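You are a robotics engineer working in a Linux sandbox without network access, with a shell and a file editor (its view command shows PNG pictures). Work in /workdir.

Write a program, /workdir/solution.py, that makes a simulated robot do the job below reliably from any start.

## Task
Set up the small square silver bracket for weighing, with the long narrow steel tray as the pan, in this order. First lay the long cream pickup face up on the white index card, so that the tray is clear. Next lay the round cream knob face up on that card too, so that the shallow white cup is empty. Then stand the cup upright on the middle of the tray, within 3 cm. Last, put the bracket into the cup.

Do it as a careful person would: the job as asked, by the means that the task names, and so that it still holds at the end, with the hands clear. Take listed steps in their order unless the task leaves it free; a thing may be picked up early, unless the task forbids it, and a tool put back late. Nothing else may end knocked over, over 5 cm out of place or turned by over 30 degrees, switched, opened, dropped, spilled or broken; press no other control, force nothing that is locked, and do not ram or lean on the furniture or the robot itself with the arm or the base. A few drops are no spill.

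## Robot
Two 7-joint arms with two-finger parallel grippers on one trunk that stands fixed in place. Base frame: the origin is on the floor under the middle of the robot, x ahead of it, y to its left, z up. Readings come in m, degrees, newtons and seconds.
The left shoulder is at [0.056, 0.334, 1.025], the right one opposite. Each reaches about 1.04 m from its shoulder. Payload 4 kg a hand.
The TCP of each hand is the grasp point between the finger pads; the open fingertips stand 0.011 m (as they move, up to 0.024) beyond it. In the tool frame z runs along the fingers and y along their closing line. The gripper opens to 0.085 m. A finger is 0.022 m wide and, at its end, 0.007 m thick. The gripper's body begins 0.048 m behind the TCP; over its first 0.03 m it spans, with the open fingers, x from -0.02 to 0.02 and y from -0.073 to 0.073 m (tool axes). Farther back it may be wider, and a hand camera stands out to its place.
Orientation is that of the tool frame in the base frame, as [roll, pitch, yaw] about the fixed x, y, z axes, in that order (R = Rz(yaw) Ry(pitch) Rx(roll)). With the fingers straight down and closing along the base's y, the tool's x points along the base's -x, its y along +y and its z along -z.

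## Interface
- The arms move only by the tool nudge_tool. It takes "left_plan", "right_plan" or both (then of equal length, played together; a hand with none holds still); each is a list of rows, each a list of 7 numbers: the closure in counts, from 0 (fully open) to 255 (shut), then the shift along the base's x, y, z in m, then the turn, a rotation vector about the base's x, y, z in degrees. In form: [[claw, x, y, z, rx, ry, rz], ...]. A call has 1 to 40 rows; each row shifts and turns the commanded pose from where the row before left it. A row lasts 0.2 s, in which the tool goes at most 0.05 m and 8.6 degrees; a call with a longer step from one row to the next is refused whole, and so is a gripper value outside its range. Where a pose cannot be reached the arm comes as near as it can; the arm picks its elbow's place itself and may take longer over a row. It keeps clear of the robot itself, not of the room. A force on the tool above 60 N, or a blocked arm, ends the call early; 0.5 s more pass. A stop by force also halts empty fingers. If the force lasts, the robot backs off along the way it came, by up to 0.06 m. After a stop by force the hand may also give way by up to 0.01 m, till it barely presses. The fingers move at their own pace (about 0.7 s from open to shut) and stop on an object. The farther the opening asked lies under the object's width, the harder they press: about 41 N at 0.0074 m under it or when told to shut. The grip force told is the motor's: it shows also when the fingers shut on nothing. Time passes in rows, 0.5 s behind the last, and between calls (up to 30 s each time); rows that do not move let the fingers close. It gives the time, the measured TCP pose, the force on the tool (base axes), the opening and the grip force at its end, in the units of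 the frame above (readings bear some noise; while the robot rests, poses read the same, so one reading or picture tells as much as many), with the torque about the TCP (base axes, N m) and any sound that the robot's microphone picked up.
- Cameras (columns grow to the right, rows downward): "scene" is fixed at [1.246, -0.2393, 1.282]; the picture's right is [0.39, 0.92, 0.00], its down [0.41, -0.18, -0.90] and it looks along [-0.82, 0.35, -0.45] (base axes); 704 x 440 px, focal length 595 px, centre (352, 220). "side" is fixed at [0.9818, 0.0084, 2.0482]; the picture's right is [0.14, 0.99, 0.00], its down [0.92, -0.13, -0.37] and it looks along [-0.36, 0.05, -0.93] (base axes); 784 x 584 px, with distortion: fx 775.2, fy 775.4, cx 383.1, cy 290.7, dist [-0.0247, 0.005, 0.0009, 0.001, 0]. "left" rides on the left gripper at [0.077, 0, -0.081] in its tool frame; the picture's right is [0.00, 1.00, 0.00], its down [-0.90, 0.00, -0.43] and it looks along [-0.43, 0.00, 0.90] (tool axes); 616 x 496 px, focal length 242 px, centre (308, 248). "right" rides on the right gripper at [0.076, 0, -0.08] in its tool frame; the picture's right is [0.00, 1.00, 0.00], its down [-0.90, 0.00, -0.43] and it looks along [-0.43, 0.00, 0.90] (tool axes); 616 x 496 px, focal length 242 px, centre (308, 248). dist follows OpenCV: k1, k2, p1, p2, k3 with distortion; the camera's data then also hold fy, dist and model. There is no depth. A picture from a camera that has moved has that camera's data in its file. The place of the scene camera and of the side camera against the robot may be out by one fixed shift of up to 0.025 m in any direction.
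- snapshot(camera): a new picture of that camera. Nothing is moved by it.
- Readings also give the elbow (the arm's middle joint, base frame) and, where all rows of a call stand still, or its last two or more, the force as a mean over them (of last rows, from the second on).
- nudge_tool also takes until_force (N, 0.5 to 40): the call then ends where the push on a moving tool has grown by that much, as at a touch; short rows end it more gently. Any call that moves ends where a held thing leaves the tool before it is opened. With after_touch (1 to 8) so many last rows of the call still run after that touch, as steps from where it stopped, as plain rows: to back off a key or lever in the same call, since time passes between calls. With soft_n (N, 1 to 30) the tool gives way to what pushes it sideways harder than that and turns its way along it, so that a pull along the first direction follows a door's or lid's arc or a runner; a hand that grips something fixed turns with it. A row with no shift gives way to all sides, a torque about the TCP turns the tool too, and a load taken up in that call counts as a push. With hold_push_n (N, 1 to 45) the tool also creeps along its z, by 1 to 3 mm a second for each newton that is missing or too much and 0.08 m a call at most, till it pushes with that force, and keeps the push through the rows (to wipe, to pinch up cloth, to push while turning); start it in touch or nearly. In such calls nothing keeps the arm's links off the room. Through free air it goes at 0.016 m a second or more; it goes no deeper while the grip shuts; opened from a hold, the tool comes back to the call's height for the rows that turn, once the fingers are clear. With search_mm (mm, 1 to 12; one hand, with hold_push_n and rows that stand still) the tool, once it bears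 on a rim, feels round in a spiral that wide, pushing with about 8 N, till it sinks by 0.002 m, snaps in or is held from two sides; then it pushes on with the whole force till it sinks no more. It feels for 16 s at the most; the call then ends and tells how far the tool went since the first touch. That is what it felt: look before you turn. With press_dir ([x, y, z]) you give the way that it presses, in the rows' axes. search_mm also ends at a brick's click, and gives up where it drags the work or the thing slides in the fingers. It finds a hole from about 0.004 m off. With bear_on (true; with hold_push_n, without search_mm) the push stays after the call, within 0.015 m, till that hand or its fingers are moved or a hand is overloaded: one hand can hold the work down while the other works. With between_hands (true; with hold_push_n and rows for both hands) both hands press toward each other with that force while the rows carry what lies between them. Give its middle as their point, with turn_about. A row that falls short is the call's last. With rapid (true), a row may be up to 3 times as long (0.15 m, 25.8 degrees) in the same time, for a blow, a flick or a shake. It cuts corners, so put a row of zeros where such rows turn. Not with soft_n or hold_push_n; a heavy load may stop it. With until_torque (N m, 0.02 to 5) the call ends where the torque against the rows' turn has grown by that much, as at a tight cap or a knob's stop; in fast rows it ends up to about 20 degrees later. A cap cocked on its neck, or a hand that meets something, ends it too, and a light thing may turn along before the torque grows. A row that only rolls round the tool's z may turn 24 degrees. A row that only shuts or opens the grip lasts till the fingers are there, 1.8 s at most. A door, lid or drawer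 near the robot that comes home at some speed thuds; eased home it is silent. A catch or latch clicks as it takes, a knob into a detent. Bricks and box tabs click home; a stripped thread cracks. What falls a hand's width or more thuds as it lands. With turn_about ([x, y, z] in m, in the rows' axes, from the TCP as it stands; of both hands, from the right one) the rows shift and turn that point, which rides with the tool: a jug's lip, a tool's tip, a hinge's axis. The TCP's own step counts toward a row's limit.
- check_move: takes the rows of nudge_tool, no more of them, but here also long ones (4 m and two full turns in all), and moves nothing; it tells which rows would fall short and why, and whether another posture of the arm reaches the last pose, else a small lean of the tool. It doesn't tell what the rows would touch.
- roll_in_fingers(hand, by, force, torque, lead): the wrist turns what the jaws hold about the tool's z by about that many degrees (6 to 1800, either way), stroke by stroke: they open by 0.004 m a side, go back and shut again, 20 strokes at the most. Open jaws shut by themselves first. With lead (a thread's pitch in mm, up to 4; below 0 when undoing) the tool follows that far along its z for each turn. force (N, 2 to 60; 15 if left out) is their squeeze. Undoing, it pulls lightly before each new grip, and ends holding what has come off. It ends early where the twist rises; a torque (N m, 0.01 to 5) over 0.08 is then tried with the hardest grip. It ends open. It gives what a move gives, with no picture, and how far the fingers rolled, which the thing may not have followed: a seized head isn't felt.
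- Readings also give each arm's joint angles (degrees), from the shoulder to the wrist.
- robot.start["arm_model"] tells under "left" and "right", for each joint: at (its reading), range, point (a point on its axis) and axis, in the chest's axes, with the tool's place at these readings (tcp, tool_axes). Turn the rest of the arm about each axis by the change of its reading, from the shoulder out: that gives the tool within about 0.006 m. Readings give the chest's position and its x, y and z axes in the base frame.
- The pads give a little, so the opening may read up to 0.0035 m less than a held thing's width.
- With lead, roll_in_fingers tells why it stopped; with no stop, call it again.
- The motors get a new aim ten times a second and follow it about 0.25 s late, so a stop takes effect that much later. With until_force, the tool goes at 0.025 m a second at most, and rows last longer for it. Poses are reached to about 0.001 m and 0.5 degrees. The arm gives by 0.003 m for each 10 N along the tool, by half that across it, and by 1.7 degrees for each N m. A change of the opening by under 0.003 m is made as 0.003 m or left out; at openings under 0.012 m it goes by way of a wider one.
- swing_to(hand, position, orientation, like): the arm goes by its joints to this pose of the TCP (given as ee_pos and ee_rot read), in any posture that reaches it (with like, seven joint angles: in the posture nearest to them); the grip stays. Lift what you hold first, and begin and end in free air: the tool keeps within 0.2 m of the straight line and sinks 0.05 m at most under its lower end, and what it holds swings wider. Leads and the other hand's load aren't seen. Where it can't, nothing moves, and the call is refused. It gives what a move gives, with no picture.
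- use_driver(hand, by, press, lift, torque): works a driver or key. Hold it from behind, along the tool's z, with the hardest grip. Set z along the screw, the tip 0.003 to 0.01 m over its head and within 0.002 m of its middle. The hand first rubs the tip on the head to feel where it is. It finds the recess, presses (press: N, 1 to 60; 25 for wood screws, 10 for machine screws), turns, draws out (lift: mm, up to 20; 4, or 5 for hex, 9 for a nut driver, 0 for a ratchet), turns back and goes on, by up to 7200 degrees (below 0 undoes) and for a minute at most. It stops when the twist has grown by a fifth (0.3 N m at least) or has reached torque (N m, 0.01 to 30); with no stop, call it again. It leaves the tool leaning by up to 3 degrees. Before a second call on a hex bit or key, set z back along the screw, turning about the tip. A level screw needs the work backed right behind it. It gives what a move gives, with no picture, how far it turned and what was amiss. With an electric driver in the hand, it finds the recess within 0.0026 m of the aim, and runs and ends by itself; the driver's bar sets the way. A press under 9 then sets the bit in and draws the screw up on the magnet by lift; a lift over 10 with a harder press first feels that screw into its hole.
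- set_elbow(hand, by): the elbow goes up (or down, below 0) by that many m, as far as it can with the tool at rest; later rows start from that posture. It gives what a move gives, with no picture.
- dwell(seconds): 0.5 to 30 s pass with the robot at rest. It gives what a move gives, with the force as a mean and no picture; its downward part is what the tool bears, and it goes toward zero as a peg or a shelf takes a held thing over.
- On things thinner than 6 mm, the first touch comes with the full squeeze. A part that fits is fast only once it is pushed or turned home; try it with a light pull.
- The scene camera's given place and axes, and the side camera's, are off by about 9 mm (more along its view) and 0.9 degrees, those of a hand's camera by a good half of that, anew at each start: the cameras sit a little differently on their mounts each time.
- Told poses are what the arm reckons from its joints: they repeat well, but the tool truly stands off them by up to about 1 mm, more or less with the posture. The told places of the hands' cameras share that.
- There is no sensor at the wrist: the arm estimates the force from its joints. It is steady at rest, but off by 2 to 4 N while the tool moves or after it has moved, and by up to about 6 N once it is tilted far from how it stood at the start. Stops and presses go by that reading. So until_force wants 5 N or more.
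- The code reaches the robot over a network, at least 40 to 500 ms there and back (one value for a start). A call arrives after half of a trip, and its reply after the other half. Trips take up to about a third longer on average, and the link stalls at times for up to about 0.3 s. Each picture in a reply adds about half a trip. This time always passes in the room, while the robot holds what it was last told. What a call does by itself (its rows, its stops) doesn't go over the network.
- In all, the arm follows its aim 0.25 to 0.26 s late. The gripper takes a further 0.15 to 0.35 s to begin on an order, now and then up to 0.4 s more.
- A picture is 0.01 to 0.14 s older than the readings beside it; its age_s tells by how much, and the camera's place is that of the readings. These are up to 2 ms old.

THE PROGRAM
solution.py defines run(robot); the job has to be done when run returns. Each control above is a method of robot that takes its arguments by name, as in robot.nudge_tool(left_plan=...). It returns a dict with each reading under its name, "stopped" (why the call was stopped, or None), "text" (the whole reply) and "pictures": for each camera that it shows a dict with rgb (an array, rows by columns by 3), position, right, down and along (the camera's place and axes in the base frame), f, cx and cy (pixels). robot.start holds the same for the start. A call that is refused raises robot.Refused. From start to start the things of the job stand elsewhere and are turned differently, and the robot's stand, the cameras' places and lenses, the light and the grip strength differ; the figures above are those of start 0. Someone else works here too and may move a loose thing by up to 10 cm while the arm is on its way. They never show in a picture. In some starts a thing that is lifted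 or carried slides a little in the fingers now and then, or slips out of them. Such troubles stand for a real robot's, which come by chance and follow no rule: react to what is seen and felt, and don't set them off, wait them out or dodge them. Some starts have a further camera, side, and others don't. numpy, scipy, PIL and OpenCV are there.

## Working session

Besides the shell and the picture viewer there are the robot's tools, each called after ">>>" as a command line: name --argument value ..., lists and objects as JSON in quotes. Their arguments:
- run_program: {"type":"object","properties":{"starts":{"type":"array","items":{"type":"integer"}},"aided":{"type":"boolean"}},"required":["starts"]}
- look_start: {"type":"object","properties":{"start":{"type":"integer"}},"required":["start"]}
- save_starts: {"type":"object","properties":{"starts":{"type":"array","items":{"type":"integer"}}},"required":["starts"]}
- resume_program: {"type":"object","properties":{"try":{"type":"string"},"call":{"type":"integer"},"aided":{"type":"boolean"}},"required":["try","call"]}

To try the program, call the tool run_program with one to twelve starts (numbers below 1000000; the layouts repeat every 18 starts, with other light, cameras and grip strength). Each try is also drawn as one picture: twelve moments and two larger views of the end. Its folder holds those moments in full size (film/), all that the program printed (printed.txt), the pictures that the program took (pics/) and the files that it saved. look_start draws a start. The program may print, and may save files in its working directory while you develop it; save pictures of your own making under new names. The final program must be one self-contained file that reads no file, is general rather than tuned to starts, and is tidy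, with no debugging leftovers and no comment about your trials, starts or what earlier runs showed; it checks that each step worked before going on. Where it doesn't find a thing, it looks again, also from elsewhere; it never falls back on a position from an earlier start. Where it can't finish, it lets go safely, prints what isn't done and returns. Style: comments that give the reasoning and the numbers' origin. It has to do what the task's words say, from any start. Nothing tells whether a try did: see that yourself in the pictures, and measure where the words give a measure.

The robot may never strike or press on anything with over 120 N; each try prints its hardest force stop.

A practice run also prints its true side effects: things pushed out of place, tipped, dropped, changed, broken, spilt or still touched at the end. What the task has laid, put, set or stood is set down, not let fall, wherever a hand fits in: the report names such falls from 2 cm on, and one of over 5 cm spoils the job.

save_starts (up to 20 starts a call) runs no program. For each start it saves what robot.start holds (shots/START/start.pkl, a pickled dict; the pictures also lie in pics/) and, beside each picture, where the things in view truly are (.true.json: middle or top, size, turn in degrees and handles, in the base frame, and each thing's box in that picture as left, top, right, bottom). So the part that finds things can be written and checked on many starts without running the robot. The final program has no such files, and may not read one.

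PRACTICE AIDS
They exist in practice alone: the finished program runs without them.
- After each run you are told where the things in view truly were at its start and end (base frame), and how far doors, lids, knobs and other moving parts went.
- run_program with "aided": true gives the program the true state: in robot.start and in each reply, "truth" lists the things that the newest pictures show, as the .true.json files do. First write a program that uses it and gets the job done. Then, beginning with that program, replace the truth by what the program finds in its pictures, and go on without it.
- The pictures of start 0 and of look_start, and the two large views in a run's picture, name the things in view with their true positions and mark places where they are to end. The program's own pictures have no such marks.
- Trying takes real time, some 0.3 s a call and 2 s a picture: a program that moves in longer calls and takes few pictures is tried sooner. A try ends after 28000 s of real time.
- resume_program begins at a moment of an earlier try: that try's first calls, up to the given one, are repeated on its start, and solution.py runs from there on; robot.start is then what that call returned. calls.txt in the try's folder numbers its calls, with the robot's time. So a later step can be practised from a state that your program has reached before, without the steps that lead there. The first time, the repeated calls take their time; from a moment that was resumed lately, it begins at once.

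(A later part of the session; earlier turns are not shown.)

```bash
cd /workdir && cat src/g_job.py; cat dev/wrap.py; cat dev/summ.py
```

```text
# ------------------------------------------------------------------ the job

STEPS = {"pickup": "lay the pickup face up on the card",
         "knob": "lay the knob face up on the card",
         "cup": "stand the cup on the middle of the tray",
         "bracket": "put the bracket into the cup"}
GOES_TO = {"pickup": "card", "knob": "card", "cup": "tray", "bracket": "cup"}
MOST_MOVES = 24         # four are needed if all goes well
MOST_SEARCHES = 3       # in a row, for a thing that is not found

# Nearer than this to the cup's middle, the bracket leaves the fingers no room.
BESIDE_CUP = CUP_RADIUS + 0.035

# Poses of the left hand (x, y, z, heading, lean); the right one mirrors them.
# They stay about as high as the hands start. Wide turns and leans let the
# calibration tell a camera's shift from its tilt and from the bench's height.
ROUND_OF_VIEWS = ((0.62, 0.22, 1.08, 0, 25), (0.66, 0.16, 1.02, -70, 25),
                  (0.66, 0.22, 1.00, -10, 5), (0.66, 0.20, 1.02, 70, 15),
                  (0.60, 0.18, 1.02, -10, 45), (0.50, 0.24, 1.06, 0, 25))
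MORE_VIEWS = ((0.60, 0.34, 1.00, 20, 30), (0.68, 0.30, 0.98, -40, 20), (0.66, 0.15, 0.98, 20, 30))
PARKED = (0.48, 0.42, 1.08, 0, 10)


def mirrored_poses(x, y, z, heading, lean, middle=0.0):
    return {hand: Pose(np.array([x, middle + side * y, z]), side * heading, lean)
            for hand, side in SIDE.items()}


class Job:
    def __init__(self, robot):
        self.arms = Arms(robot)
        self.mishaps = (Trouble, robot.Refused)
        self.reach = {hand: Reach(robot.start, hand) for hand in HANDS}
        self.scene = Scene()
        self.planner = Planner(self.scene, self.reach)
        self.held = None        # (hand, grip) while the fingers may have something

    # ---- looking

    def views_from(self, poses):
        views = []
        for pose in poses:
            self.arms.go(mirrored_poses(*pose))
            views += [self.arms.view(hand) for hand in HANDS]
        return views

    def prepare(self):
        """Bring the arms into their working posture, calibrate, and find the things."""
        arms, scene, views = self.arms, self.scene, []
        for hand in HANDS * 2:      # twice, as one arm may be in the other's way at first
            with contextlib.suppress(*self.mishaps):
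                arms.swing(hand, mirrored_poses(*ROUND_OF_VIEWS[0])[hand])
        for poses in (ROUND_OF_VIEWS, MORE_VIEWS):
            views += self.views_from(poses)
            arms.mount, scene.bench, agreeing = calibrate(views)
            if agreeing >= 100:     # a sound calibration has several hundred
                break
        else:
            raise Trouble("the bench could not be made out in the pictures")
        scene.survey(views)
        # Pictures give the bench's height to 2 mm, which shifts all places by as
        # much. A touch gives it to 0.5 mm, and as the fingers will meet it.
        touches = [z for z in map(self.touch_bench, HANDS) if z and abs(z - scene.bench) < 0.005]
        if touches:
            arms.mount, scene.bench, _ = calibrate(views, float(np.mean(touches)))
            scene.survey(views)

    def touch_bench(self, hand):
        """The height at which the fingertips meet a bare spot, or None."""
        grip = Grip("bracket", lean=15, width=0.02, toe=0.0, contact=0.002)
        spots = [replace(spot, cost=np.linalg.norm(spot.xy - self.reach[hand].shoulder[:2]))
                 for spot in self.scene.bare_spots(grip.kind)]
        cost, spot, heading = self.planner.stance(hand, grip, spots)
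        if cost == math.inf:
            return None
        pose = grip.pose(spot.xy, spot.base, heading)
        with contextlib.suppress(*self.mishaps):
            self.travel(hand, pose.back(HOVER))
            self.arms.claw[hand] = claw_counts(grip.width)
            self.arms.go({hand: pose.up(0.01)}, 0.01)
            if self.arms.feel(hand, pose.up(-0.01)):
                return self.arms.pose(hand).tcp[2] - grip.tcp[2]
        return None

    def overview(self):
        """Find all things anew from above. For what is missing, look closely where
        it was last and into the vessels, and then from all around."""
        scene = self.scene
        self.raise_hands()
        x, y = np.clip(np.mean([thing.xy for thing in scene.things.values()] or [BENCH_MIDDLE], 0),
                       (0.56, -0.1), (0.76, 0.1))
        scene.survey(self.views_from([(x - 0.09, 0.19, 1.06, 0, 25, y),
                                      (x - 0.14, 0.16, 1.00, -10, 40, y)]))
        for kind in SHAPES:
            places = [scene.things.get(kind)] + [vessel for vessel, _ in scene.rests(kind)]
            for hand, pose in (look for place in places if place for look in self.close_views(place.xy)):
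                if kind in scene.missing:
                    self.travel(hand, pose)
                    scene.search([kind], [self.arms.view(hand)])
        if scene.missing:
            self.raise_hands()
            scene.search(scene.missing, self.views_from(ROUND_OF_VIEWS + MORE_VIEWS))

    def close_views(self, xy):
        """Poses that show a place from 20 cm off. Glare differs with the lean."""
        hand = min(HANDS, key=lambda hand: np.linalg.norm(xy - self.reach[hand].shoulder[:2]))
        poses = [Pose(at_height(xy, self.scene.bench + 0.04), float(self.reach[hand].bearing(xy)),
                      lean).back(HOVER) for lean in (20, 5, 40)]
        return [(hand, pose) for pose in poses
                if self.reach[hand].spare(pose.tcp, pose.heading, pose.lean) > 0]

    def confirm(self, kind, hand):
        """Find a thing anew with a hand that is near it, or raise Trouble. Returns
        how far it is from where it was thought to be."""
        known, thing = self.scene.things[kind], self.scene.find(kind, [self.arms.view(hand)])
        if thing is None:
            raise Trouble(f"the {kind} is not seen where it was")
        self.scene.things[kind] = thing
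        return np.linalg.norm(thing.xy - known.xy)

    # ---- what is asked

    def done(self, kind):
        things = self.scene.things
        if {kind, GOES_TO[kind]} & self.scene.missing:
            return False
        thing, place = things[kind], things[GOES_TO[kind]]
        if kind == "cup":
            # Half of the 3 cm along the tray; across it the cup has to span both rims.
            return bool(np.all(np.abs(place.local(thing.xy)) < (0.015, 0.008)))
        if kind == "bracket":
            return place.outside(thing.xy) < -CUP_WALL - 0.005
        return place.outside(thing.rim()).max() < 0

    def next_step(self):
        return next((kind for kind in STEPS if not self.done(kind)), None)

    def spots(self, kind):
        """The places where a thing may end, for the planner to choose from."""
        place = self.scene.things[GOES_TO[kind]]
        base = self.scene.base_at(kind, place.xy)
        if kind == "bracket":
            return [Spot(place.xy, base)]
        if kind == "cup":
            # With the hand square to the tray, its camera sees both of the tray's ends.
            return [Spot(place.xy, base, place.yaw + 90 + turn, (turn / 30) ** 2)
                    for turn in range(-60, 61, 15)]
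        if kind == "pickup":
            # Along the card in one half of it, which leaves the other half to the
            # knob. The far half is better, as the hands lean in from the near one.
            spots = [Spot(place.world((u, v)), place.base, place.yaw + turn,
                          0.3 * (place.world((u, v))[0] < place.xy[0]) + abs(turn) / 20)
                     for u in (-0.008, 0.008) for v in (-0.014, 0.014) for turn in (-10, 0, 10)]
            # Where the reach calls for it, aslant toward one end.
            spots += [Spot(place.world((u, 0)), place.base, place.yaw + turn, 0.5 + abs(turn) / 25)
                      for u in (-0.018, 0.018) for turn in (-40, -25, 25, 40)]
        else:
            spots = [Spot(place.world((u, v)), place.base, None, 10 * math.hypot(u, v))
                     for u in np.linspace(-0.036, 0.036, 7) for v in np.linspace(-0.018, 0.018, 5)]

        def room(spot):
            edge = spot.xy + flat(spun(OUTLINES[kind], spot.yaw or 0.0)[:, :1])
            return min((other.outside(edge).min() for other in self.scene.others(kind)), default=1)

        return [spot for spot in spots if room(spot) > 0.005]

    def spots_aside(self, kind, away_from):
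        """The nearest bare places that keep well clear of another thing, even if
        that has been moved."""
        clear = MOVED + np.max(SHAPES[kind][0])
        spots = [replace(spot, cost=5 * np.linalg.norm(spot.xy - self.scene.things[kind].xy))
                 for spot in self.scene.bare_spots(kind)
                 if np.linalg.norm(spot.xy - away_from.xy) > clear]
        return sorted(spots, key=lambda spot: spot.cost)[:40]

    # ---- moving

    def raise_hands(self):
        """Draw low hands back along their fingers till the tips clear all things."""
        for hand in HANDS:
            pose = self.arms.pose(hand)
            missing = self.scene.bench + 0.1 - pose.tcp[2]
            if missing > 0.005:
                self.arms.shift(hand, pose.back(missing / math.cos(math.radians(pose.lean))), 0.02)
            self.arms.claw[hand] = 0

    def travel(self, hand, pose):
        """Take one empty hand to a pose above the things and park the other."""
        self.raise_hands()
        other, = set(HANDS) - {hand}
        parked = mirrored_poses(*PARKED)[other]
        if np.linalg.norm(self.arms.pose(other).tcp - parked.tcp) > 0.02:
            self.arms.go({other: parked})
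        self.arms.go({hand: pose})

    def pick(self, plan):
        """Take hold of the plan's thing, looking at it twice on the way down."""
        arms, scene, hand, grip, kind = self.arms, self.scene, plan.hand, plan.grip, plan.grip.kind

        def aim():
            thing, heading = scene.things[kind], plan.pick_heading
            if kind not in ROUND:
                heading += wrap(thing.yaw - grip.yaw - heading, 180)
            return grip.pose(thing.xy, thing.base, heading)

        def look():
            if self.confirm(kind, hand) > 0.006:
                self.planner.failed.remove(plan)    # no fault of the plan's
                raise Trouble(f"the {kind} has been moved")

        self.planner.failed.append(plan)            # till the grip holds
        self.travel(hand, aim().back(HOVER))
        look()
        # Stop 12 mm over the thing and its neighbours, for a last look.
        thing = scene.things[kind]
        over = max(scene.ground(thing.xy, kind, 0.04), thing.top) + 0.012 - thing.base - grip.toe
        arms.claw[hand] = claw_counts(grip.opening)
        arms.go({hand: aim().back(over / math.cos(math.radians(grip.lean)))}, 0.012)
        arms.fingers(hand, grip.opening)
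        look()

        goal = aim()
        # The bracket is too thin for a computed height, so feel for what it lies on.
        if arms.feel(hand, goal.back(-0.012) if kind == "bracket" else goal):
            # The tips swing forward as they close, and would drag what they press on.
            lifted = arms.pose(hand).up(tip_reach(grip.width) - tip_reach(grip.opening) + 0.0008)
            if lifted.tcp[2] - goal.tcp[2] > max(grip.contact - grip.toe, 0.002):
                raise Trouble(f"the fingers met something on their way down to the {kind}")
            arms.shift(hand, lifted)
        elif kind == "bracket":
            raise Trouble("the fingers felt no bench around the bracket")
        self.held = hand, grip
        arms.fingers(hand, grip.width - 0.008)      # 8 mm under gives the full squeeze
        self.check_grip()
        self.planner.failed.remove(plan)

    def check_grip(self):
        hand, grip = self.held
        # The pads give, so the opening may read up to 3.5 mm less than the width.
        if not -0.004 < self.arms.opening(hand) - grip.width < 0.005:
            raise Trouble(f"the {grip.kind} is not squarely between the fingers")

    def carry(self, spot, heading):
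        """Take the held thing to above a spot."""
        hand, grip = self.held
        start = self.arms.pose(hand)
        path = self.planner.route(hand, grip, start, grip.pose(spot.xy, spot.base, heading))
        self.arms.go_along({hand: start.line_to(path[0], start.rows_to(path[0], 0.008)) + path})
        self.check_grip()
        self.scene.things[grip.kind] = Thing(grip.kind, spot.xy, heading + grip.yaw,
                                             path[-1].tcp[2] - grip.tcp[2])

    def carry_to(self, spots):
        """Carry the held thing to the best of the spots; None if none is in reach."""
        cost, spot, heading = self.planner.stance(*self.held, spots)
        if cost == math.inf:
            return None
        self.carry(spot, heading)
        return spot

    def set_down(self, spot):
        """Lower the held thing till it rests, let go, and see that it lies there."""
        (hand, grip), things = self.held, self.scene.things
        pose = self.arms.pose(hand)
        # Aim up to 2 mm too low, so that it surely rests; the arm gives that much at
        # 6 N. The fingertips stay 1 mm clear, or they would drag as they open.
        lower = min(0.002, grip.toe - 0.001)
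        self.arms.feel(hand, pose.up(spot.base + grip.tcp[2] - lower - pose.tcp[2]))
        self.let_go()
        things[grip.kind] = replace(things[grip.kind], base=spot.base)
        self.confirm(grip.kind, hand)

    def let_go(self):
        hand, grip = self.held
        self.arms.fingers(hand, max(grip.opening, self.arms.opening(hand) + GAP))
        self.held = None
        self.arms.shift(hand, self.arms.pose(hand).back(HOVER))
        self.arms.fingers(hand, WIDEST)

    def put_down_here(self):
        """After trouble: lower whatever the fingers may hold till it rests, and let go."""
        if self.held:
            hand, grip = self.held
            pose, things = self.arms.pose(hand), self.scene.things
            things[grip.kind] = replace(
                things[grip.kind], xy=(pose.tcp - turned(grip.tcp, pose.heading)[0])[:2])
            if self.arms.opening(hand) > grip.width - 0.004:
                self.arms.feel(hand, pose.up(self.scene.bench + grip.tcp[2] - pose.tcp[2]))
            self.let_go()

    def deliver(self, spot):
        """Set the held thing down on its place, following that if it has been moved."""
        (hand, grip), scene = self.held, self.scene
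        kind, place = grip.kind, GOES_TO[grip.kind]
        for _ in range(3):
            old = scene.things[place]
            new = scene.find(place, [self.arms.view(hand).behind([scene.things[kind]])])
            if new is None:
                break
            scene.things[place] = new
            if not all(map(self.done, itertools.takewhile(kind.__ne__, STEPS))):
                break       # an earlier step has come undone with it
            if np.abs(new.outside(old.rim())).max() < 0.004:
                self.set_down(spot)
                return
            spot = self.carry_to(self.spots(kind))
            if spot is None:
                break
        spot = self.carry_to(self.spots_aside(kind, old))
        if spot:
            self.set_down(spot)
        raise Trouble(f"the {place} has been moved")

    def need(self, *kinds):
        for kind in kinds:
            if kind in self.scene.missing:
                raise Trouble(f"the {kind} has not been found")

    def take(self, plan, kind):
        if plan is None:
            raise Trouble(f"no hand can take the {kind} where it has to go")
        self.pick(plan)
        self.carry(plan.spot, plan.place_heading)

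    def set_aside(self, kind, away_from):
        self.need(kind)
        plan = self.planner.direct(self.scene.things[kind], self.spots_aside(kind, away_from))
        self.take(plan, kind)
        self.set_down(plan.spot)

    def attempt(self, kind):
        """One pick and place toward a step's goal."""
        things = self.scene.things
        self.need(GOES_TO[kind])
        place, bracket = things[GOES_TO[kind]], things.get("bracket")
        # A bracket that has fallen beside the cup or under it can't be got at. So the
        # cup makes way for it, and it is cleared off before the cup comes back.
        apart = np.linalg.norm(bracket.xy - place.xy) if bracket else math.inf
        if kind == "bracket" and apart < BESIDE_CUP:
            self.set_aside("cup", bracket)
        elif kind == "cup" and apart < BESIDE_CUP + 0.01 and not self.done("bracket"):
            self.set_aside("bracket", place)
        else:
            self.need(kind)
            plan, final = self.planner.best(things[kind], self.spots(kind))
            self.take(plan, kind)
            (self.deliver if final else self.set_down)(plan.spot)

    def work(self):
        """Always do the first step that does not hold, till a fresh look shows all done."""
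        look_first, searches = bool(self.scene.missing), 0
        for _ in range(MOST_MOVES):
            try:
                if look_first or self.next_step() is None:
                    self.overview()
                    searches = searches + 1 if self.scene.missing else 0
                    if self.next_step() is None or searches > MOST_SEARCHES:
                        return
                look_first = False
                self.attempt(self.next_step())
            except self.mishaps as mishap:
                print(f"Looking again: {mishap}")
                self.put_down_here()
                look_first = True

    def finish(self):
        """Let go of anything still held, take the hands clear, and tell how it stands."""
        with contextlib.suppress(*self.mishaps):
            self.put_down_here()
            self.raise_hands()
            self.arms.go(mirrored_poses(*PARKED))
        left = [words for kind, words in STEPS.items() if not self.done(kind)]
        print("Not done: " + "; ".join(left) if left else "All four steps are done.")


def run(robot):
    job = Job(robot)
    try:
        job.prepare()
        job.work()
    except job.mishaps as mishap:
        print(f"Giving up: {mishap}")
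    job.finish()


# ======== dev logging (not in the final program)
import pickle as _pk, traceback as _tb, builtins as _bi
np.set_printoptions(precision=4,suppress=True,linewidth=200)
_N={'card':'white index card','tray':'steel iron tray','cup':'white parts cup','knob':'control knob','pickup':'cream spare pickup','bracket':'jack bracket'}
_S=dict(shots=[],truth={},last=None,job=None,calls=0,tag='cal',finds=[],miss=0)
_F=open('log.txt','w')
def _log(*a): _bi.print(f"[{_S['last']['time_s']:5.1f} c{_S['calls']}]",*a,file=_F,flush=True)
def print(*a):
    _log('PRINT',*a)
class _R:
    def __init__(s,r): s._r=r; s.start=r.start; s.Refused=r.Refused; _S['last']=r.start; s._note(r.start)
    def _note(s,rep):
        if 'left_ee_pos' in rep: _S['last']=rep
        for t in rep.get('truth') or []:
            if 'centre' in t and (t['name'] in _N.values() or 'battery' in t['name']):
                o=_S['truth'].get(t['name']); j=_S['job']
                if o and np.linalg.norm(np.subtract(o['centre'],t['centre']))>0.003 and not (j and j.held and _N[j.held[1].kind]==t['name']):
                    _log('   TRUE MOVE',t['name'],o['centre'],o['yaw'],'->',t['centre'],t['yaw'],'tilt',t['tilt'])
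                _S['truth'][t['name']]=t
    def __getattr__(s,n):
        def f(**k):
            rep=getattr(s._r,n)(**k); _S['calls']+=1; s._note(rep)
            if n=='snapshot':
                c=k['camera']; j=_S['job']
                _S['shots'].append(dict(cam=c,tag=_S['tag'],pic=rep['pictures'][c],rep={a:b for a,b in _S['last'].items() if a not in('pictures','truth','arm_model')},truth=dict(_S['truth'])))
                if j and j.held and _N[j.held[1].kind] in _S['truth']:
                    h,g=j.held; T=_S['truth'][_N[g.kind]]; p=j.arms.pose(h)
                    d=turned(np.array([*T['centre'][:2],T['foot_top_z'][0]])-p.tcp,-p.heading)[0]+g.tcp
                    _log('   INHAND',g.kind,np.round(d*1000,1),'tilt',T['tilt'],'yaw',round(wrap(T['yaw']-p.heading-g.yaw,180)) if g.kind not in ROUND else '')
            elif rep.get('stopped') and 'as much as was asked' not in rep['stopped']: _log('   STOP:',rep['stopped'][:90],[(_S['last'][h+'_ee_pos'],_S['last'][h+'_wrist_force']) for h in HANDS if h+'_plan' in k])
            if n!='snapshot':
                for l in rep['text'].split('\n'):
                    if not l.startswith(('left','right','time_s','chest','stopped','truth')): _log('   TEXT',l[:200])
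            return rep
        return f
def _ts(t):
    if t is None: return 'None'
    s=f'{t.kind} {t.xy} {t.yaw:.0f} b{t.base:.4f} sc{t.score/max(t.seen,.35):.2f} seen{t.seen:.2f}'
    T=_S['truth'].get(_N[t.kind])
    if T: s+=f" | err {np.round((t.xy-T['centre'][:2])*1000,1)} dz{(t.base-T['foot_top_z'][0])*1000:.1f} yaw{0 if t.kind in ROUND else wrap(t.yaw-T['yaw'],180):.0f} tilt{T['tilt']}"
    return s
def _hook(cls,name,after=None,before=None):
    if not hasattr(cls,name): return
    f=getattr(cls,name)
    def g(self,*a,**k):
        if before: before(self,*a)
        r=f(self,*a,**k)
        if after: after(self,r,*a)
        return r
    setattr(cls,name,g)
def _tag(t): _S['tag']=t
def _fb(s,kind,views,*a):
    _S['finds'].append(dict(kind=kind,last=len(_S['shots'])-1,n=len(views),bench=s.bench,things={k:(t.xy,t.yaw,t.base) for k,t in s.things.items()},held=_S['job'].held and _S['job'].held[1].kind))
_hook(Job,'__init__',lambda s,r,*a:_S.update(job=s))
_hook(Scene,'find',lambda s,r,k,v,*a:_log(f"   find#{len(_S['shots'])-1}/{len(v)}",k if r is None else '',_ts(r)),before=_fb)
_hook(Planner,'best',lambda s,r,*a:_log('PLAN',r[1],r[0] and (r[0].hand,r[0].grip.kind,'lean',r[0].grip.lean,'toe',round(r[0].grip.toe,4),'yaw',r[0].grip.yaw,'gap',r[0].grip.gap,'ahead',r[0].grip.ahead,'h',round(r[0].pick_heading),round(r[0].place_heading),r[0].spot.xy,round(float(r[0].cost),2))))
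_hook(Job,'pick',before=lambda s,p:_tag('pick '+p.grip.kind))
_hook(Job,'set_aside',before=lambda s,k,*a:_log('PRINT(aside)',k))
_hook(Planner,'route',lambda s,r,*a:_log('   route',len(r),'x',round(r[0].tcp[0],3),round(max(p.tcp[0] for p in r),3),round(r[-1].tcp[0],3)))
_cal=calibrate
def calibrate(*a):
    r=_cal(*a); _log('CAL',round(r[1],4),r[2]); return r
MOST_SEARCHES=1
_hook(Job,'carry',before=lambda s,*a:_tag('carry '+s.held[1].kind))
_hook(Job,'set_down',before=lambda s,*a:_tag('laid '+s.held[1].kind))
_hook(Job,'overview',before=lambda s,*a:_tag('overview'))
_hook(Job,'touch_bench',lambda s,r,h:_log('TOUCH',h,r and round(r,4),'visual',round(s.scene.bench,4),s.arms.pose(h).tcp))
_hook(Job,'check_grip',before=lambda s:_log('   grip',s.arms.opening(s.held[0]),s.arms.readings[s.held[0]+'_finger_force'],s.arms.pose(s.held[0]).tcp))
_hook(Arms,'feel',lambda s,r,*a:_log('   feel',r,'above goal',round((s.pose(a[0]).tcp[2]-a[1].tcp[2])*1000,1),s.readings[a[0]+'_wrist_force']))
_hook(Job,'prepare',lambda s,r:_pk.dump((s.arms.mount,s.scene.bench),open('cal.pkl','wb')))
_run=run
def run(robot):
    try: _run(_R(robot))
    except Exception: _log(_tb.format_exc()); raise
    finally:
        _pk.dump(_S['shots'],open('shots.pkl','wb')); _pk.dump(_S['finds'],open('finds.pkl','wb'))
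import sys,re,glob
for pat in sys.argv[1:]:
  for d in sorted(glob.glob(f'/workdir/runs/{pat}*'),key=lambda s:(s.split('start')[0],int(s.split('start')[1]))):
    L=open(d+'/log.txt').read().split('\n'); print('==',d.split('/')[-1],end=' ')
    print(L[-2][:7],'cal',*[l.split()[-1] for l in L if 'CAL' in l][:1],' '.join(f"T{(float(m[1])-.8)*1000:.1f}/v{(float(m[2])-.8)*1000:.1f}" for m in (re.search(r'TOUCH \w+ ([\d.]+) visual ([\d.]+)',l) for l in L) if m), '|', ' '.join(f"{m[1][:2]}{m[2]}t{m[3]}" .replace(' ','') if 0 else f"{m[1][:2]}:{','.join(str(round(float(x))) for x in m[2].split())}t{m[3]}" for m in (re.search(r'INHAND (\w+) \[(.*)\] tilt (\d+)',l) for l in L) if m))
    for l in L:
        if re.search('PRINT|STOP|TRUE MOVE|TEXT|Error|Traceback|None',l): print('   ',re.sub(r'; the commanded.*?\[\(',' [',l)[:170])
```

>>> run_program --starts '[19,12,6,21,2047,2011,22,2056,777778,2052,2037,2005]' --aided true

```text
start 19: the program ran to its end; ended at 322 s after 111 calls; force stops 0; side effects: none; picture: runs/020_start19/film.png
truly, at the start (base frame, m): cream spare pickup middle [0.656, 0.128, 0.811], turned 91.0 degrees; white index card middle [0.655, -0.24, 0.8], turned -90.0 degrees; control knob middle [0.675, 0.28, 0.81], turned -90.0 degrees; white parts cup middle [0.675, 0.28, 0.815], turned -90.0 degrees; steel iron tray top [0.655, 0.03, 0.804], turned -90.0 degrees; jack bracket middle [0.764, 0.069, 0.802], turned -128.0 degrees; steel iron tray middle [0.655, 0.03, 0.806], turned -90.0 degrees
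truly, at the end (base frame, m): cream spare pickup middle [0.669, -0.231, 0.808], turned 90.0 degrees; white index card middle [0.655, -0.24, 0.8], turned -90.0 degrees; control knob middle [0.638, -0.203, 0.806], turned -112.0 degrees; white parts cup middle [0.656, 0.034, 0.827], turned -83.0 degrees; steel iron tray top [0.655, 0.03, 0.804], turned -90.0 degrees; jack bracket middle [0.656, 0.034, 0.818], turned -118.0 degrees; nine volt battery middle [0.755, -0.222, 0.808], turned -90.0 degrees
truly, parts that move: third tuning peg turns from 0 (shut) to 360 (open) degrees: 0 at the start, 0 to 0 on the way, 0 at the end; second tuning peg turns from 0 (shut) to 360 (open) degrees: 0 at the start, 0 to 0 on the way, 0 at the end; third string post turns from 0 (shut) to 360 (open) degrees: 0 at the start, 0 to 0 on the way, 0 at the end; second string post turns from 0 (shut) to 360 (open) degrees: 0 at the start, 0 to 0 on the way, 0 at the end; first tuning peg turns from 0 (shut) to 360 (open) degrees: 0 at the start, 0 to 0 on the way, 0 at the end; first string post turns from 0 (shut) to 360 (open) degrees: 0 at the start, 0 to 0 on the way, 0 at the end; fourth string post turns from 0 (shut) to 360 (open) degrees: -0 at the start, -0 to -0 on the way, -0 at the end; fifth string post turns from 0 (shut) to 360 (open) degrees: -0 at the start, -0 to -0 on the way, -0 at the end

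start 12: the program ran to its end; ended at 239 s after 98 calls; force stops 0; side effects: none; picture: runs/020_start12/film.png
truly, at the start (base frame, m): cream spare pickup middle [0.602, -0.129, 0.811], turned 118.0 degrees; white index card middle [0.605, -0.34, 0.8], turned -90.0 degrees; control knob middle [0.625, 0.18, 0.81], turned -90.0 degrees; white parts cup middle [0.625, 0.18, 0.815], turned -90.0 degrees; steel iron tray top [0.605, -0.07, 0.804], turned -90.0 degrees; jack bracket middle [0.693, -0.178, 0.802], turned 53.0 degrees; steel iron tray middle [0.605, -0.07, 0.806], turned -90.0 degrees; nine volt battery middle [0.705, -0.322, 0.808], turned -90.0 degrees
truly, at the end (base frame, m): cream spare pickup middle [0.62, -0.349, 0.808], turned -90.0 degrees; white index card middle [0.605, -0.34, 0.8], turned -90.0 degrees; control knob middle [0.586, -0.342, 0.806], turned -133.0 degrees; white parts cup middle [0.608, -0.07, 0.827], turned -72.0 degrees; steel iron tray top [0.605, -0.07, 0.804], turned -90.0 degrees; jack bracket middle [0.609, -0.071, 0.818], turned 26.0 degrees; nine volt battery middle [0.705, -0.322, 0.808], turned -90.0 degrees
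truly, parts that move: third tuning peg turns from 0 (shut) to 360 (open) degrees: 0 at the start, 0 to 0 on the way, 0 at the end; second tuning peg turns from 0 (shut) to 360 (open) degrees: 0 at the start, 0 to 0 on the way, 0 at the end; first tuning peg turns from 0 (shut) to 360 (open) degrees: 0 at the start, 0 to 0 on the way, 0 at the end; third string post turns from 0 (shut) to 360 (open) degrees: 0 at the start, 0 to 0 on the way, 0 at the end; second string post turns from 0 (shut) to 360 (open) degrees: 0 at the start, 0 to 0 on the way, 0 at the end; first string post turns from 0 (shut) to 360 (open) degrees: 0 at the start, 0 to 0 on the way, 0 at the end; sixth string post turns from 0 (shut) to 360 (open) degrees: -0 at the start, -0 to -0 on the way, -0 at the end; fifth string post turns from 0 (shut) to 360 (open) degrees: -0 at the start, -0 to -0 on the way, -0 at the end

start 6: the program ran to its end; ended at 316 s after 130 calls; force stops 0; side effects: none; picture: runs/020_start6/film.png
truly, at the start (base frame, m): cream spare pickup middle [0.649, 0.132, 0.811], turned 87.0 degrees; white index card middle [0.655, -0.24, 0.8], turned -90.0 degrees; control knob middle [0.675, 0.28, 0.81], turned -90.0 degrees; white parts cup middle [0.675, 0.28, 0.815], turned -90.0 degrees; steel iron tray top [0.655, 0.03, 0.804], turned -90.0 degrees; jack bracket middle [0.723, -0.275, 0.802], turned 116.0 degrees; steel iron tray middle [0.655, 0.03, 0.806], turned -90.0 degrees; nine volt battery middle [0.755, -0.222, 0.808], turned -90.0 degrees
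truly, at the end (base frame, m): cream spare pickup middle [0.67, -0.231, 0.808], turned 89.0 degrees; white index card middle [0.655, -0.24, 0.8], turned -90.0 degrees; control knob middle [0.637, -0.204, 0.806], turned -96.0 degrees; white parts cup middle [0.655, 0.035, 0.827], turned -83.0 degrees; steel iron tray top [0.655, 0.03, 0.804], turned -90.0 degrees; jack bracket middle [0.655, 0.036, 0.818], turned 122.0 degrees; nine volt battery middle [0.755, -0.222, 0.808], turned -90.0 degrees
truly, parts that move: third tuning peg turns from 0 (shut) to 360 (open) degrees: 0 at the start, 0 to 0 on the way, 0 at the end; second tuning peg turns from 0 (shut) to 360 (open) degrees: 0 at the start, 0 to 0 on the way, 0 at the end; second string post turns from 0 (shut) to 360 (open) degrees: 0 at the start, 0 to 0 on the way, 0 at the end; first tuning peg turns from 0 (shut) to 360 (open) degrees: 0 at the start, 0 to 0 on the way, 0 at the end; third string post turns from 0 (shut) to 360 (open) degrees: 0 at the start, 0 to 0 on the way, 0 at the end; sixth string post turns from 0 (shut) to 360 (open) degrees: -0 at the start, -0 to -0 on the way, -0 at the end; fourth string post turns from 0 (shut) to 360 (open) degrees: -0 at the start, -0 to -0 on the way, -0 at the end; fifth string post turns from 0 (shut) to 360 (open) degrees: -0 at the start, -0 to -0 on the way, -0 at the end

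start 21: the program ran to its end; ended at 247 s after 99 calls; force stops 0; side effects: none; picture: runs/020_start21/film.png
truly, at the start (base frame, m): cream spare pickup middle [0.558, 0.066, 0.811], turned -108.0 degrees; white index card middle [0.555, -0.24, 0.8], turned -90.0 degrees; control knob middle [0.575, 0.28, 0.81], turned -90.0 degrees; white parts cup middle [0.575, 0.28, 0.815], turned -90.0 degrees; steel iron tray top [0.555, 0.03, 0.804], turned -90.0 degrees; jack bracket middle [0.676, -0.15, 0.802], turned 79.0 degrees; steel iron tray middle [0.555, 0.03, 0.806], turned -90.0 degrees; nine volt battery middle [0.655, -0.222, 0.808], turned -90.0 degrees
truly, at the end (base frame, m): cream spare pickup middle [0.568, -0.232, 0.808], turned -90.0 degrees; white index card middle [0.555, -0.24, 0.8], turned -90.0 degrees; control knob middle [0.535, -0.203, 0.806], turned -87.0 degrees; white parts cup middle [0.554, 0.027, 0.827], turned -85.0 degrees; steel iron tray top [0.555, 0.03, 0.804], turned -90.0 degrees; jack bracket middle [0.552, 0.028, 0.818], turned 37.0 degrees; nine volt battery middle [0.655, -0.222, 0.808], turned -90.0 degrees; rubber stamp middle [0.8, -0.46, 0.839], turned -90.0 degrees; ink pad lid middle [0.785, -0.565, 0.814], turned to -0.0 degrees (shut 0.0, open 115.0); black ink pad middle [0.787, -0.565, 0.806], turned -90.0 degrees; first tuning peg middle [0.849, 0.385, 0.833], turned to 0.0 degrees (shut 0.0, open 360.0); second tuning peg middle [0.849, 0.351, 0.833], turned to 0.0 degrees (shut 0.0, open 360.0)
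truly, parts that move: third tuning peg turns from 0 (shut) to 360 (open) degrees: 0 at the start, 0 to 0 on the way, 0 at the end; third string post turns from 0 (shut) to 360 (open) degrees: 0 at the start, 0 to 0 on the way, 0 at the end; second tuning peg turns from 0 (shut) to 360 (open) degrees: 0 at the start, 0 to 0 on the way, 0 at the end; second string post turns from 0 (shut) to 360 (open) degrees: 0 at the start, 0 to 0 on the way, 0 at the end; first tuning peg turns from 0 (shut) to 360 (open) degrees: 0 at the start, 0 to 0 on the way, 0 at the end; first string post turns from 0 (shut) to 360 (open) degrees: 0 at the start, 0 to 0 on the way, 0 at the end; sixth string post turns from 0 (shut) to 360 (open) degrees: -0 at the start, -0 to -0 on the way, -0 at the end; ink pad lid turns from 0 (shut) to 115 (open) degrees: -0 at the start, -0 to -0 on the way, -0 at the end

start 2047: the program ran to its end; ended at 299 s after 127 calls; force stops 0; side effects: none; picture: runs/020_start2047/film.png
truly, at the start (base frame, m): cream spare pickup middle [0.596, 0.119, 0.811], turned -81.0 degrees; white index card middle [0.605, -0.14, 0.8], turned -90.0 degrees; control knob middle [0.625, 0.38, 0.81], turned -90.0 degrees; white parts cup middle [0.625, 0.38, 0.815], turned -90.0 degrees; steel iron tray top [0.605, 0.13, 0.804], turned -90.0 degrees; jack bracket middle [0.768, 0.14, 0.802], turned 25.0 degrees; nine volt battery middle [0.705, -0.122, 0.808], turned -90.0 degrees; steel iron tray middle [0.605, 0.13, 0.806], turned -90.0 degrees
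truly, at the end (base frame, m): cream spare pickup middle [0.59, -0.149, 0.808], turned -90.0 degrees; white index card middle [0.605, -0.14, 0.8], turned -90.0 degrees; control knob middle [0.622, -0.127, 0.806], turned -120.0 degrees; white parts cup middle [0.603, 0.127, 0.827], turned -95.0 degrees; steel iron tray top [0.605, 0.13, 0.804], turned -90.0 degrees; jack bracket middle [0.602, 0.128, 0.818], turned -22.0 degrees; steel iron tray middle [0.605, 0.13, 0.806], turned -90.0 degrees; ink pad lid middle [0.835, -0.465, 0.814], turned to -0.0 degrees (shut 0.0, open 115.0)
truly, parts that move: third tuning peg turns from 0 (shut) to 360 (open) degrees: 0 at the start, 0 to 0 on the way, 0 at the end; third string post turns from 0 (shut) to 360 (open) degrees: 0 at the start, 0 to 0 on the way, 0 at the end; second tuning peg turns from 0 (shut) to 360 (open) degrees: 0 at the start, 0 to 0 on the way, 0 at the end; second string post turns from 0 (shut) to 360 (open) degrees: 0 at the start, 0 to 0 on the way, 0 at the end; ink pad lid turns from 0 (shut) to 115 (open) degrees: -0 at the start, -0 to -0 on the way, -0 at the end; first tuning peg turns from 0 (shut) to 360 (open) degrees: 0 at the start, 0 to 0 on the way, 0 at the end; first string post turns from 0 (shut) to 360 (open) degrees: 0 at the start, 0 to 0 on the way, 0 at the end; fifth string post turns from 0 (shut) to 360 (open) degrees: -0 at the start, -0 to -0 on the way, -0 at the end

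start 2011: the program ran to its end; ended at 245 s after 98 calls; force stops 0; side effects: none; picture: runs/020_start2011/film.png
truly, at the start (base frame, m): cream spare pickup middle [0.596, 0.119, 0.811], turned -81.0 degrees; white index card middle [0.605, -0.14, 0.8], turned -90.0 degrees; control knob middle [0.625, 0.38, 0.81], turned -90.0 degrees; white parts cup middle [0.625, 0.38, 0.815], turned -90.0 degrees; steel iron tray top [0.605, 0.13, 0.804], turned -90.0 degrees; jack bracket middle [0.768, 0.14, 0.802], turned 25.0 degrees; nine volt battery middle [0.705, -0.122, 0.808], turned -90.0 degrees; steel iron tray middle [0.605, 0.13, 0.806], turned -90.0 degrees
truly, at the end (base frame, m): cream spare pickup middle [0.619, -0.132, 0.808], turned -90.0 degrees; white index card middle [0.605, -0.141, 0.8], turned -90.0 degrees; control knob middle [0.587, -0.128, 0.806], turned -91.0 degrees; white parts cup middle [0.605, 0.125, 0.827], turned -95.0 degrees; steel iron tray top [0.605, 0.13, 0.804], turned -90.0 degrees; jack bracket middle [0.604, 0.126, 0.818], turned -22.0 degrees; steel iron tray middle [0.605, 0.13, 0.806], turned -90.0 degrees; ink pad lid middle [0.835, -0.465, 0.814], turned to -0.0 degrees (shut 0.0, open 115.0)
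truly, parts that move: third tuning peg turns from 0 (shut) to 360 (open) degrees: 0 at the start, 0 to 0 on the way, 0 at the end; third string post turns from 0 (shut) to 360 (open) degrees: 0 at the start, 0 to 0 on the way, 0 at the end; second tuning peg turns from 0 (shut) to 360 (open) degrees: 0 at the start, 0 to 0 on the way, 0 at the end; ink pad lid turns from 0 (shut) to 115 (open) degrees: -0 at the start, -0 to -0 on the way, -0 at the end; first tuning peg turns from 0 (shut) to 360 (open) degrees: 0 at the start, 0 to 0 on the way, 0 at the end

start 22: the program ran to its end; ended at 286 s after 99 calls; force stops 0; side effects: none; picture: runs/020_start22/film.png
truly, at the start (base frame, m): cream spare pickup middle [0.605, 0.067, 0.811], turned 117.0 degrees; white index card middle [0.605, -0.19, 0.8], turned -90.0 degrees; control knob middle [0.625, 0.33, 0.81], turned -90.0 degrees; white parts cup middle [0.625, 0.33, 0.815], turned -90.0 degrees; steel iron tray top [0.605, 0.08, 0.804], turned -90.0 degrees; jack bracket middle [0.65, -0.29, 0.802], turned -114.0 degrees; steel iron tray middle [0.605, 0.08, 0.806], turned -90.0 degrees; nine volt battery middle [0.705, -0.172, 0.808], turned -90.0 degrees
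truly, at the end (base frame, m): cream spare pickup middle [0.619, -0.182, 0.808], turned 90.0 degrees; white index card middle [0.605, -0.19, 0.8], turned -90.0 degrees; control knob middle [0.586, -0.155, 0.806], turned -103.0 degrees; white parts cup middle [0.604, 0.077, 0.827], turned -90.0 degrees; steel iron tray top [0.605, 0.08, 0.804], turned -90.0 degrees; jack bracket middle [0.603, 0.078, 0.818], turned -143.0 degrees; nine volt battery middle [0.705, -0.172, 0.808], turned -90.0 degrees; rubber stamp middle [0.85, -0.41, 0.839], turned -90.0 degrees
truly, parts that move: third tuning peg turns from 0 (shut) to 360 (open) degrees: 0 at the start, 0 to 0 on the way, 0 at the end; third string post turns from 0 (shut) to 360 (open) degrees: 0 at the start, 0 to 0 on the way, 0 at the end; second tuning peg turns from 0 (shut) to 360 (open) degrees: 0 at the start, 0 to 0 on the way, 0 at the end; second string post turns from 0 (shut) to 360 (open) degrees: 0 at the start, 0 to 0 on the way, 0 at the end; first tuning peg turns from 0 (shut) to 360 (open) degrees: 0 at the start, 0 to 0 on the way, 0 at the end; first string post turns from 0 (shut) to 360 (open) degrees: 0 at the start, 0 to 0 on the way, 0 at the end; fifth string post turns from 0 (shut) to 360 (open) degrees: -0 at the start, -0 to -0 on the way, -0 at the end; sixth string post turns from 0 (shut) to 360 (open) degrees: -0 at the start, -0 to -0 on the way, -0 at the end

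start 2056: the program ran to its end; ended at 285 s after 108 calls; force stops 0; side effects: none; picture: runs/020_start2056/film.png
truly, at the start (base frame, m): cream spare pickup middle [0.605, 0.067, 0.811], turned 117.0 degrees; white index card middle [0.605, -0.19, 0.8], turned -90.0 degrees; control knob middle [0.625, 0.33, 0.81], turned -90.0 degrees; white parts cup middle [0.625, 0.33, 0.815], turned -90.0 degrees; steel iron tray top [0.605, 0.08, 0.804], turned -90.0 degrees; jack bracket middle [0.65, -0.29, 0.802], turned -114.0 degrees; steel iron tray middle [0.605, 0.08, 0.806], turned -90.0 degrees; nine volt battery middle [0.705, -0.172, 0.808], turned -90.0 degrees
truly, at the end (base frame, m): cream spare pickup middle [0.619, -0.182, 0.808], turned 90.0 degrees; white index card middle [0.605, -0.19, 0.8], turned -90.0 degrees; control knob middle [0.586, -0.155, 0.806], turned -87.0 degrees; white parts cup middle [0.604, 0.078, 0.827], turned -90.0 degrees; steel iron tray top [0.605, 0.08, 0.804], turned -90.0 degrees; jack bracket middle [0.604, 0.076, 0.818], turned -143.0 degrees; nine volt battery middle [0.705, -0.172, 0.808], turned -90.0 degrees; rubber stamp middle [0.85, -0.41, 0.839], turned -90.0 degrees
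truly, parts that move: third tuning peg turns from 0 (shut) to 360 (open) degrees: 0 at the start, 0 to 0 on the way, 0 at the end; second tuning peg turns from 0 (shut) to 360 (open) degrees: 0 at the start, 0 to 0 on the way, 0 at the end; first tuning peg turns from 0 (shut) to 360 (open) degrees: 0 at the start, 0 to 0 on the way, 0 at the end; sixth string post turns from 0 (shut) to 360 (open) degrees: -0 at the start, -0 to -0 on the way, -0 at the end; third string post turns from 0 (shut) to 360 (open) degrees: 0 at the start, 0 to 0 on the way, 0 at the end; second string post turns from 0 (shut) to 360 (open) degrees: 0 at the start, 0 to 0 on the way, 0 at the end; fourth tuning peg turns from 0 (shut) to 360 (open) degrees: -0 at the start, -0 to -0 on the way, -0 at the end; fifth tuning peg turns from 0 (shut) to 360 (open) degrees: -0 at the start, -0 to -0 on the way, -0 at the end

start 777778: the program ran to its end; ended at 232 s after 98 calls; force stops 0; side effects: none; picture: runs/020_start777778/film.png
truly, at the start (base frame, m): cream spare pickup middle [0.537, -0.002, 0.811], turned 83.0 degrees; white index card middle [0.555, -0.19, 0.8], turned -90.0 degrees; control knob middle [0.575, 0.33, 0.81], turned -90.0 degrees; white parts cup middle [0.575, 0.33, 0.815], turned -90.0 degrees; steel iron tray top [0.555, 0.08, 0.804], turned -90.0 degrees; jack bracket middle [0.697, 0.149, 0.802], turned -54.0 degrees; steel iron tray middle [0.555, 0.08, 0.806], turned -90.0 degrees; nine volt battery middle [0.655, -0.172, 0.808], turned -90.0 degrees; third tuning peg middle [0.848, 0.367, 0.833], turned to 0.0 degrees (shut 0.0, open 360.0); second tuning peg middle [0.848, 0.401, 0.833], turned to 0.0 degrees (shut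 0.0, open 360.0)
truly, at the end (base frame, m): cream spare pickup middle [0.569, -0.183, 0.808], turned 90.0 degrees; white index card middle [0.555, -0.19, 0.8], turned -90.0 degrees; control knob middle [0.536, -0.164, 0.806], turned -74.0 degrees; white parts cup middle [0.553, 0.075, 0.827], turned -90.0 degrees; steel iron tray top [0.554, 0.08, 0.804], turned -90.0 degrees; jack bracket middle [0.553, 0.075, 0.818], turned -28.0 degrees; rubber stamp middle [0.8, -0.41, 0.839], turned -90.0 degrees; nine volt battery middle [0.655, -0.172, 0.808], turned -90.0 degrees; ink pad lid middle [0.785, -0.515, 0.814], turned to -0.0 degrees (shut 0.0, open 115.0); black ink pad middle [0.787, -0.515, 0.806], turned -90.0 degrees; first tuning peg middle [0.848, 0.435, 0.833], turned to 0.0 degrees (shut 0.0, open 360.0); second tuning peg middle [0.848, 0.401, 0.833], turned to 0.0 degrees (shut 0.0, open 360.0); steel iron tray middle [0.554, 0.08, 0.806], turned -90.0 degrees; third tuning peg middle [0.848, 0.367, 0.833], turned to 0.0 degrees (shut 0.0, open 360.0)
truly, parts that move: third tuning peg turns from 0 (shut) to 360 (open) degrees: 0 at the start, 0 to 0 on the way, 0 at the end; second tuning peg turns from 0 (shut) to 360 (open) degrees: 0 at the start, 0 to 0 on the way, 0 at the end; first tuning peg turns from 0 (shut) to 360 (open) degrees: 0 at the start, 0 to 0 on the way, 0 at the end; ink pad lid turns from 0 (shut) to 115 (open) degrees: -0 at the start, -0 to -0 on the way, -0 at the end; third string post turns from 0 (shut) to 360 (open) degrees: 0 at the start, 0 to 0 on the way, 0 at the end; second string post turns from 0 (shut) to 360 (open) degrees: 0 at the start, 0 to 0 on the way, 0 at the end; sixth string post turns from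 0 (shut) to 360 (open) degrees: -0 at the start, -0 to -0 on the way, -0 at the end

start 2052: the program ran to its end; ended at 275 s after 112 calls; force stops 0; side effects: none; picture: runs/020_start2052/film.png
truly, at the start (base frame, m): cream spare pickup middle [0.662, 0.049, 0.811], turned -67.0 degrees; white index card middle [0.655, -0.19, 0.8], turned -90.0 degrees; control knob middle [0.675, 0.33, 0.81], turned -90.0 degrees; white parts cup middle [0.675, 0.33, 0.815], turned -90.0 degrees; steel iron tray top [0.655, 0.08, 0.804], turned -90.0 degrees; jack bracket middle [0.732, 0.106, 0.802], turned -177.0 degrees; steel iron tray middle [0.655, 0.08, 0.806], turned -90.0 degrees; nine volt battery middle [0.755, -0.172, 0.808], turned -90.0 degrees
truly, at the end (base frame, m): cream spare pickup middle [0.67, -0.198, 0.808], turned -90.0 degrees; white index card middle [0.655, -0.19, 0.8], turned -90.0 degrees; control knob middle [0.636, -0.164, 0.806], turned -105.0 degrees; white parts cup middle [0.654, 0.077, 0.827], turned -95.0 degrees; steel iron tray top [0.655, 0.08, 0.804], turned -90.0 degrees; jack bracket middle [0.654, 0.079, 0.818], turned 156.0 degrees
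truly, parts that move: third tuning peg turns from 0 (shut) to 360 (open) degrees: 0 at the start, 0 to 0 on the way, 0 at the end; second tuning peg turns from 0 (shut) to 360 (open) degrees: 0 at the start, 0 to 0 on the way, 0 at the end; third string post turns from 0 (shut) to 360 (open) degrees: 0 at the start, 0 to 0 on the way, 0 at the end; second string post turns from 0 (shut) to 360 (open) degrees: 0 at the start, 0 to 0 on the way, 0 at the end; first tuning peg turns from 0 (shut) to 360 (open) degrees: 0 at the start, 0 to 0 on the way, 0 at the end; ink pad lid turns from 0 (shut) to 115 (open) degrees: -0 at the start, -0 to -0 on the way, -0 at the end

start 2037: the program ran to its end; ended at 291 s after 120 calls; force stops 0; side effects: none; picture: runs/020_start2037/film.png
truly, at the start (base frame, m): cream spare pickup middle [0.558, 0.066, 0.811], turned -108.0 degrees; white index card middle [0.555, -0.24, 0.8], turned -90.0 degrees; control knob middle [0.575, 0.28, 0.81], turned -90.0 degrees; white parts cup middle [0.575, 0.28, 0.815], turned -90.0 degrees; steel iron tray top [0.555, 0.03, 0.804], turned -90.0 degrees; jack bracket middle [0.676, -0.15, 0.802], turned 79.0 degrees; nine volt battery middle [0.655, -0.222, 0.808], turned -90.0 degrees; steel iron tray middle [0.555, 0.03, 0.806], turned -90.0 degrees
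truly, at the end (base frame, m): cream spare pickup middle [0.57, -0.233, 0.808], turned -90.0 degrees; white index card middle [0.555, -0.24, 0.8], turned -90.0 degrees; control knob middle [0.535, -0.205, 0.806], turned -102.0 degrees; white parts cup middle [0.556, 0.025, 0.827], turned -66.0 degrees; steel iron tray top [0.555, 0.03, 0.804], turned -90.0 degrees; jack bracket middle [0.561, 0.048, 0.818], turned 6.0 degrees; nine volt battery middle [0.655, -0.222, 0.808], turned -90.0 degrees; ink pad lid middle [0.785, -0.565, 0.814], turned to -0.0 degrees (shut 0.0, open 115.0); black ink pad middle [0.787, -0.565, 0.806], turned -90.0 degrees; first tuning peg middle [0.849, 0.385, 0.833], turned to 0.0 degrees (shut 0.0, open 360.0); second tuning peg middle [0.849, 0.351, 0.833], turned to 0.0 degrees (shut 0.0, open 360.0)
truly, parts that move: third tuning peg turns from 0 (shut) to 360 (open) degrees: 0 at the start, 0 to 0 on the way, 0 at the end; third string post turns from 0 (shut) to 360 (open) degrees: 0 at the start, 0 to 0 on the way, 0 at the end; second tuning peg turns from 0 (shut) to 360 (open) degrees: 0 at the start, 0 to 0 on the way, 0 at the end; second string post turns from 0 (shut) to 360 (open) degrees: 0 at the start, 0 to 0 on the way, 0 at the end; first tuning peg turns from 0 (shut) to 360 (open) degrees: 0 at the start, 0 to 0 on the way, 0 at the end; first string post turns from 0 (shut) to 360 (open) degrees: 0 at the start, 0 to 0 on the way, 0 at the end; sixth string post turns from 0 (shut) to 360 (open) degrees: -0 at the start, -0 to -0 on the way, -0 at the end; ink pad lid turns from 0 (shut) to 115 (open) degrees: -0 at the start, -0 to -0 on the way, -0 at the end

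start 2005: the program ran to its end; ended at 259 s after 99 calls; force stops 0; side effects: none; picture: runs/020_start2005/film.png
truly, at the start (base frame, m): cream spare pickup middle [0.655, 0.084, 0.811], turned 93.0 degrees; white index card middle [0.655, -0.19, 0.8], turned -90.0 degrees; control knob middle [0.675, 0.33, 0.81], turned -90.0 degrees; white parts cup middle [0.675, 0.33, 0.815], turned -90.0 degrees; steel iron tray top [0.655, 0.08, 0.804], turned -90.0 degrees; jack bracket middle [0.802, -0.131, 0.802], turned 77.0 degrees; steel iron tray middle [0.655, 0.08, 0.806], turned -90.0 degrees
truly, at the end (base frame, m): cream spare pickup middle [0.67, -0.181, 0.808], turned 90.0 degrees; white index card middle [0.655, -0.19, 0.8], turned -90.0 degrees; control knob middle [0.636, -0.155, 0.806], turned -84.0 degrees; white parts cup middle [0.654, 0.079, 0.827], turned -90.0 degrees; steel iron tray top [0.655, 0.08, 0.804], turned -90.0 degrees; jack bracket middle [0.654, 0.082, 0.818], turned 125.0 degrees
truly, parts that move: third tuning peg turns from 0 (shut) to 360 (open) degrees: 0 at the start, 0 to 0 on the way, 0 at the end; third string post turns from 0 (shut) to 360 (open) degrees: 0 at the start, 0 to 0 on the way, 0 at the end; second tuning peg turns from 0 (shut) to 360 (open) degrees: 0 at the start, 0 to 0 on the way, 0 at the end; second string post turns from 0 (shut) to 360 (open) degrees: 0 at the start, 0 to 0 on the way, 0 at the end; first tuning peg turns from 0 (shut) to 360 (open) degrees: 0 at the start, 0 to 0 on the way, 0 at the end; first string post turns from 0 (shut) to 360 (open) degrees: 0 at the start, 0 to 0 on the way, 0 at the end; fourth string post turns from 0 (shut) to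 360 (open) degrees: -0 at the start, -0 to -0 on the way, -0 at the end; fifth string post turns from 0 (shut) to 360 (open) degrees: -0 at the start, -0 to -0 on the way, -0 at the end
```

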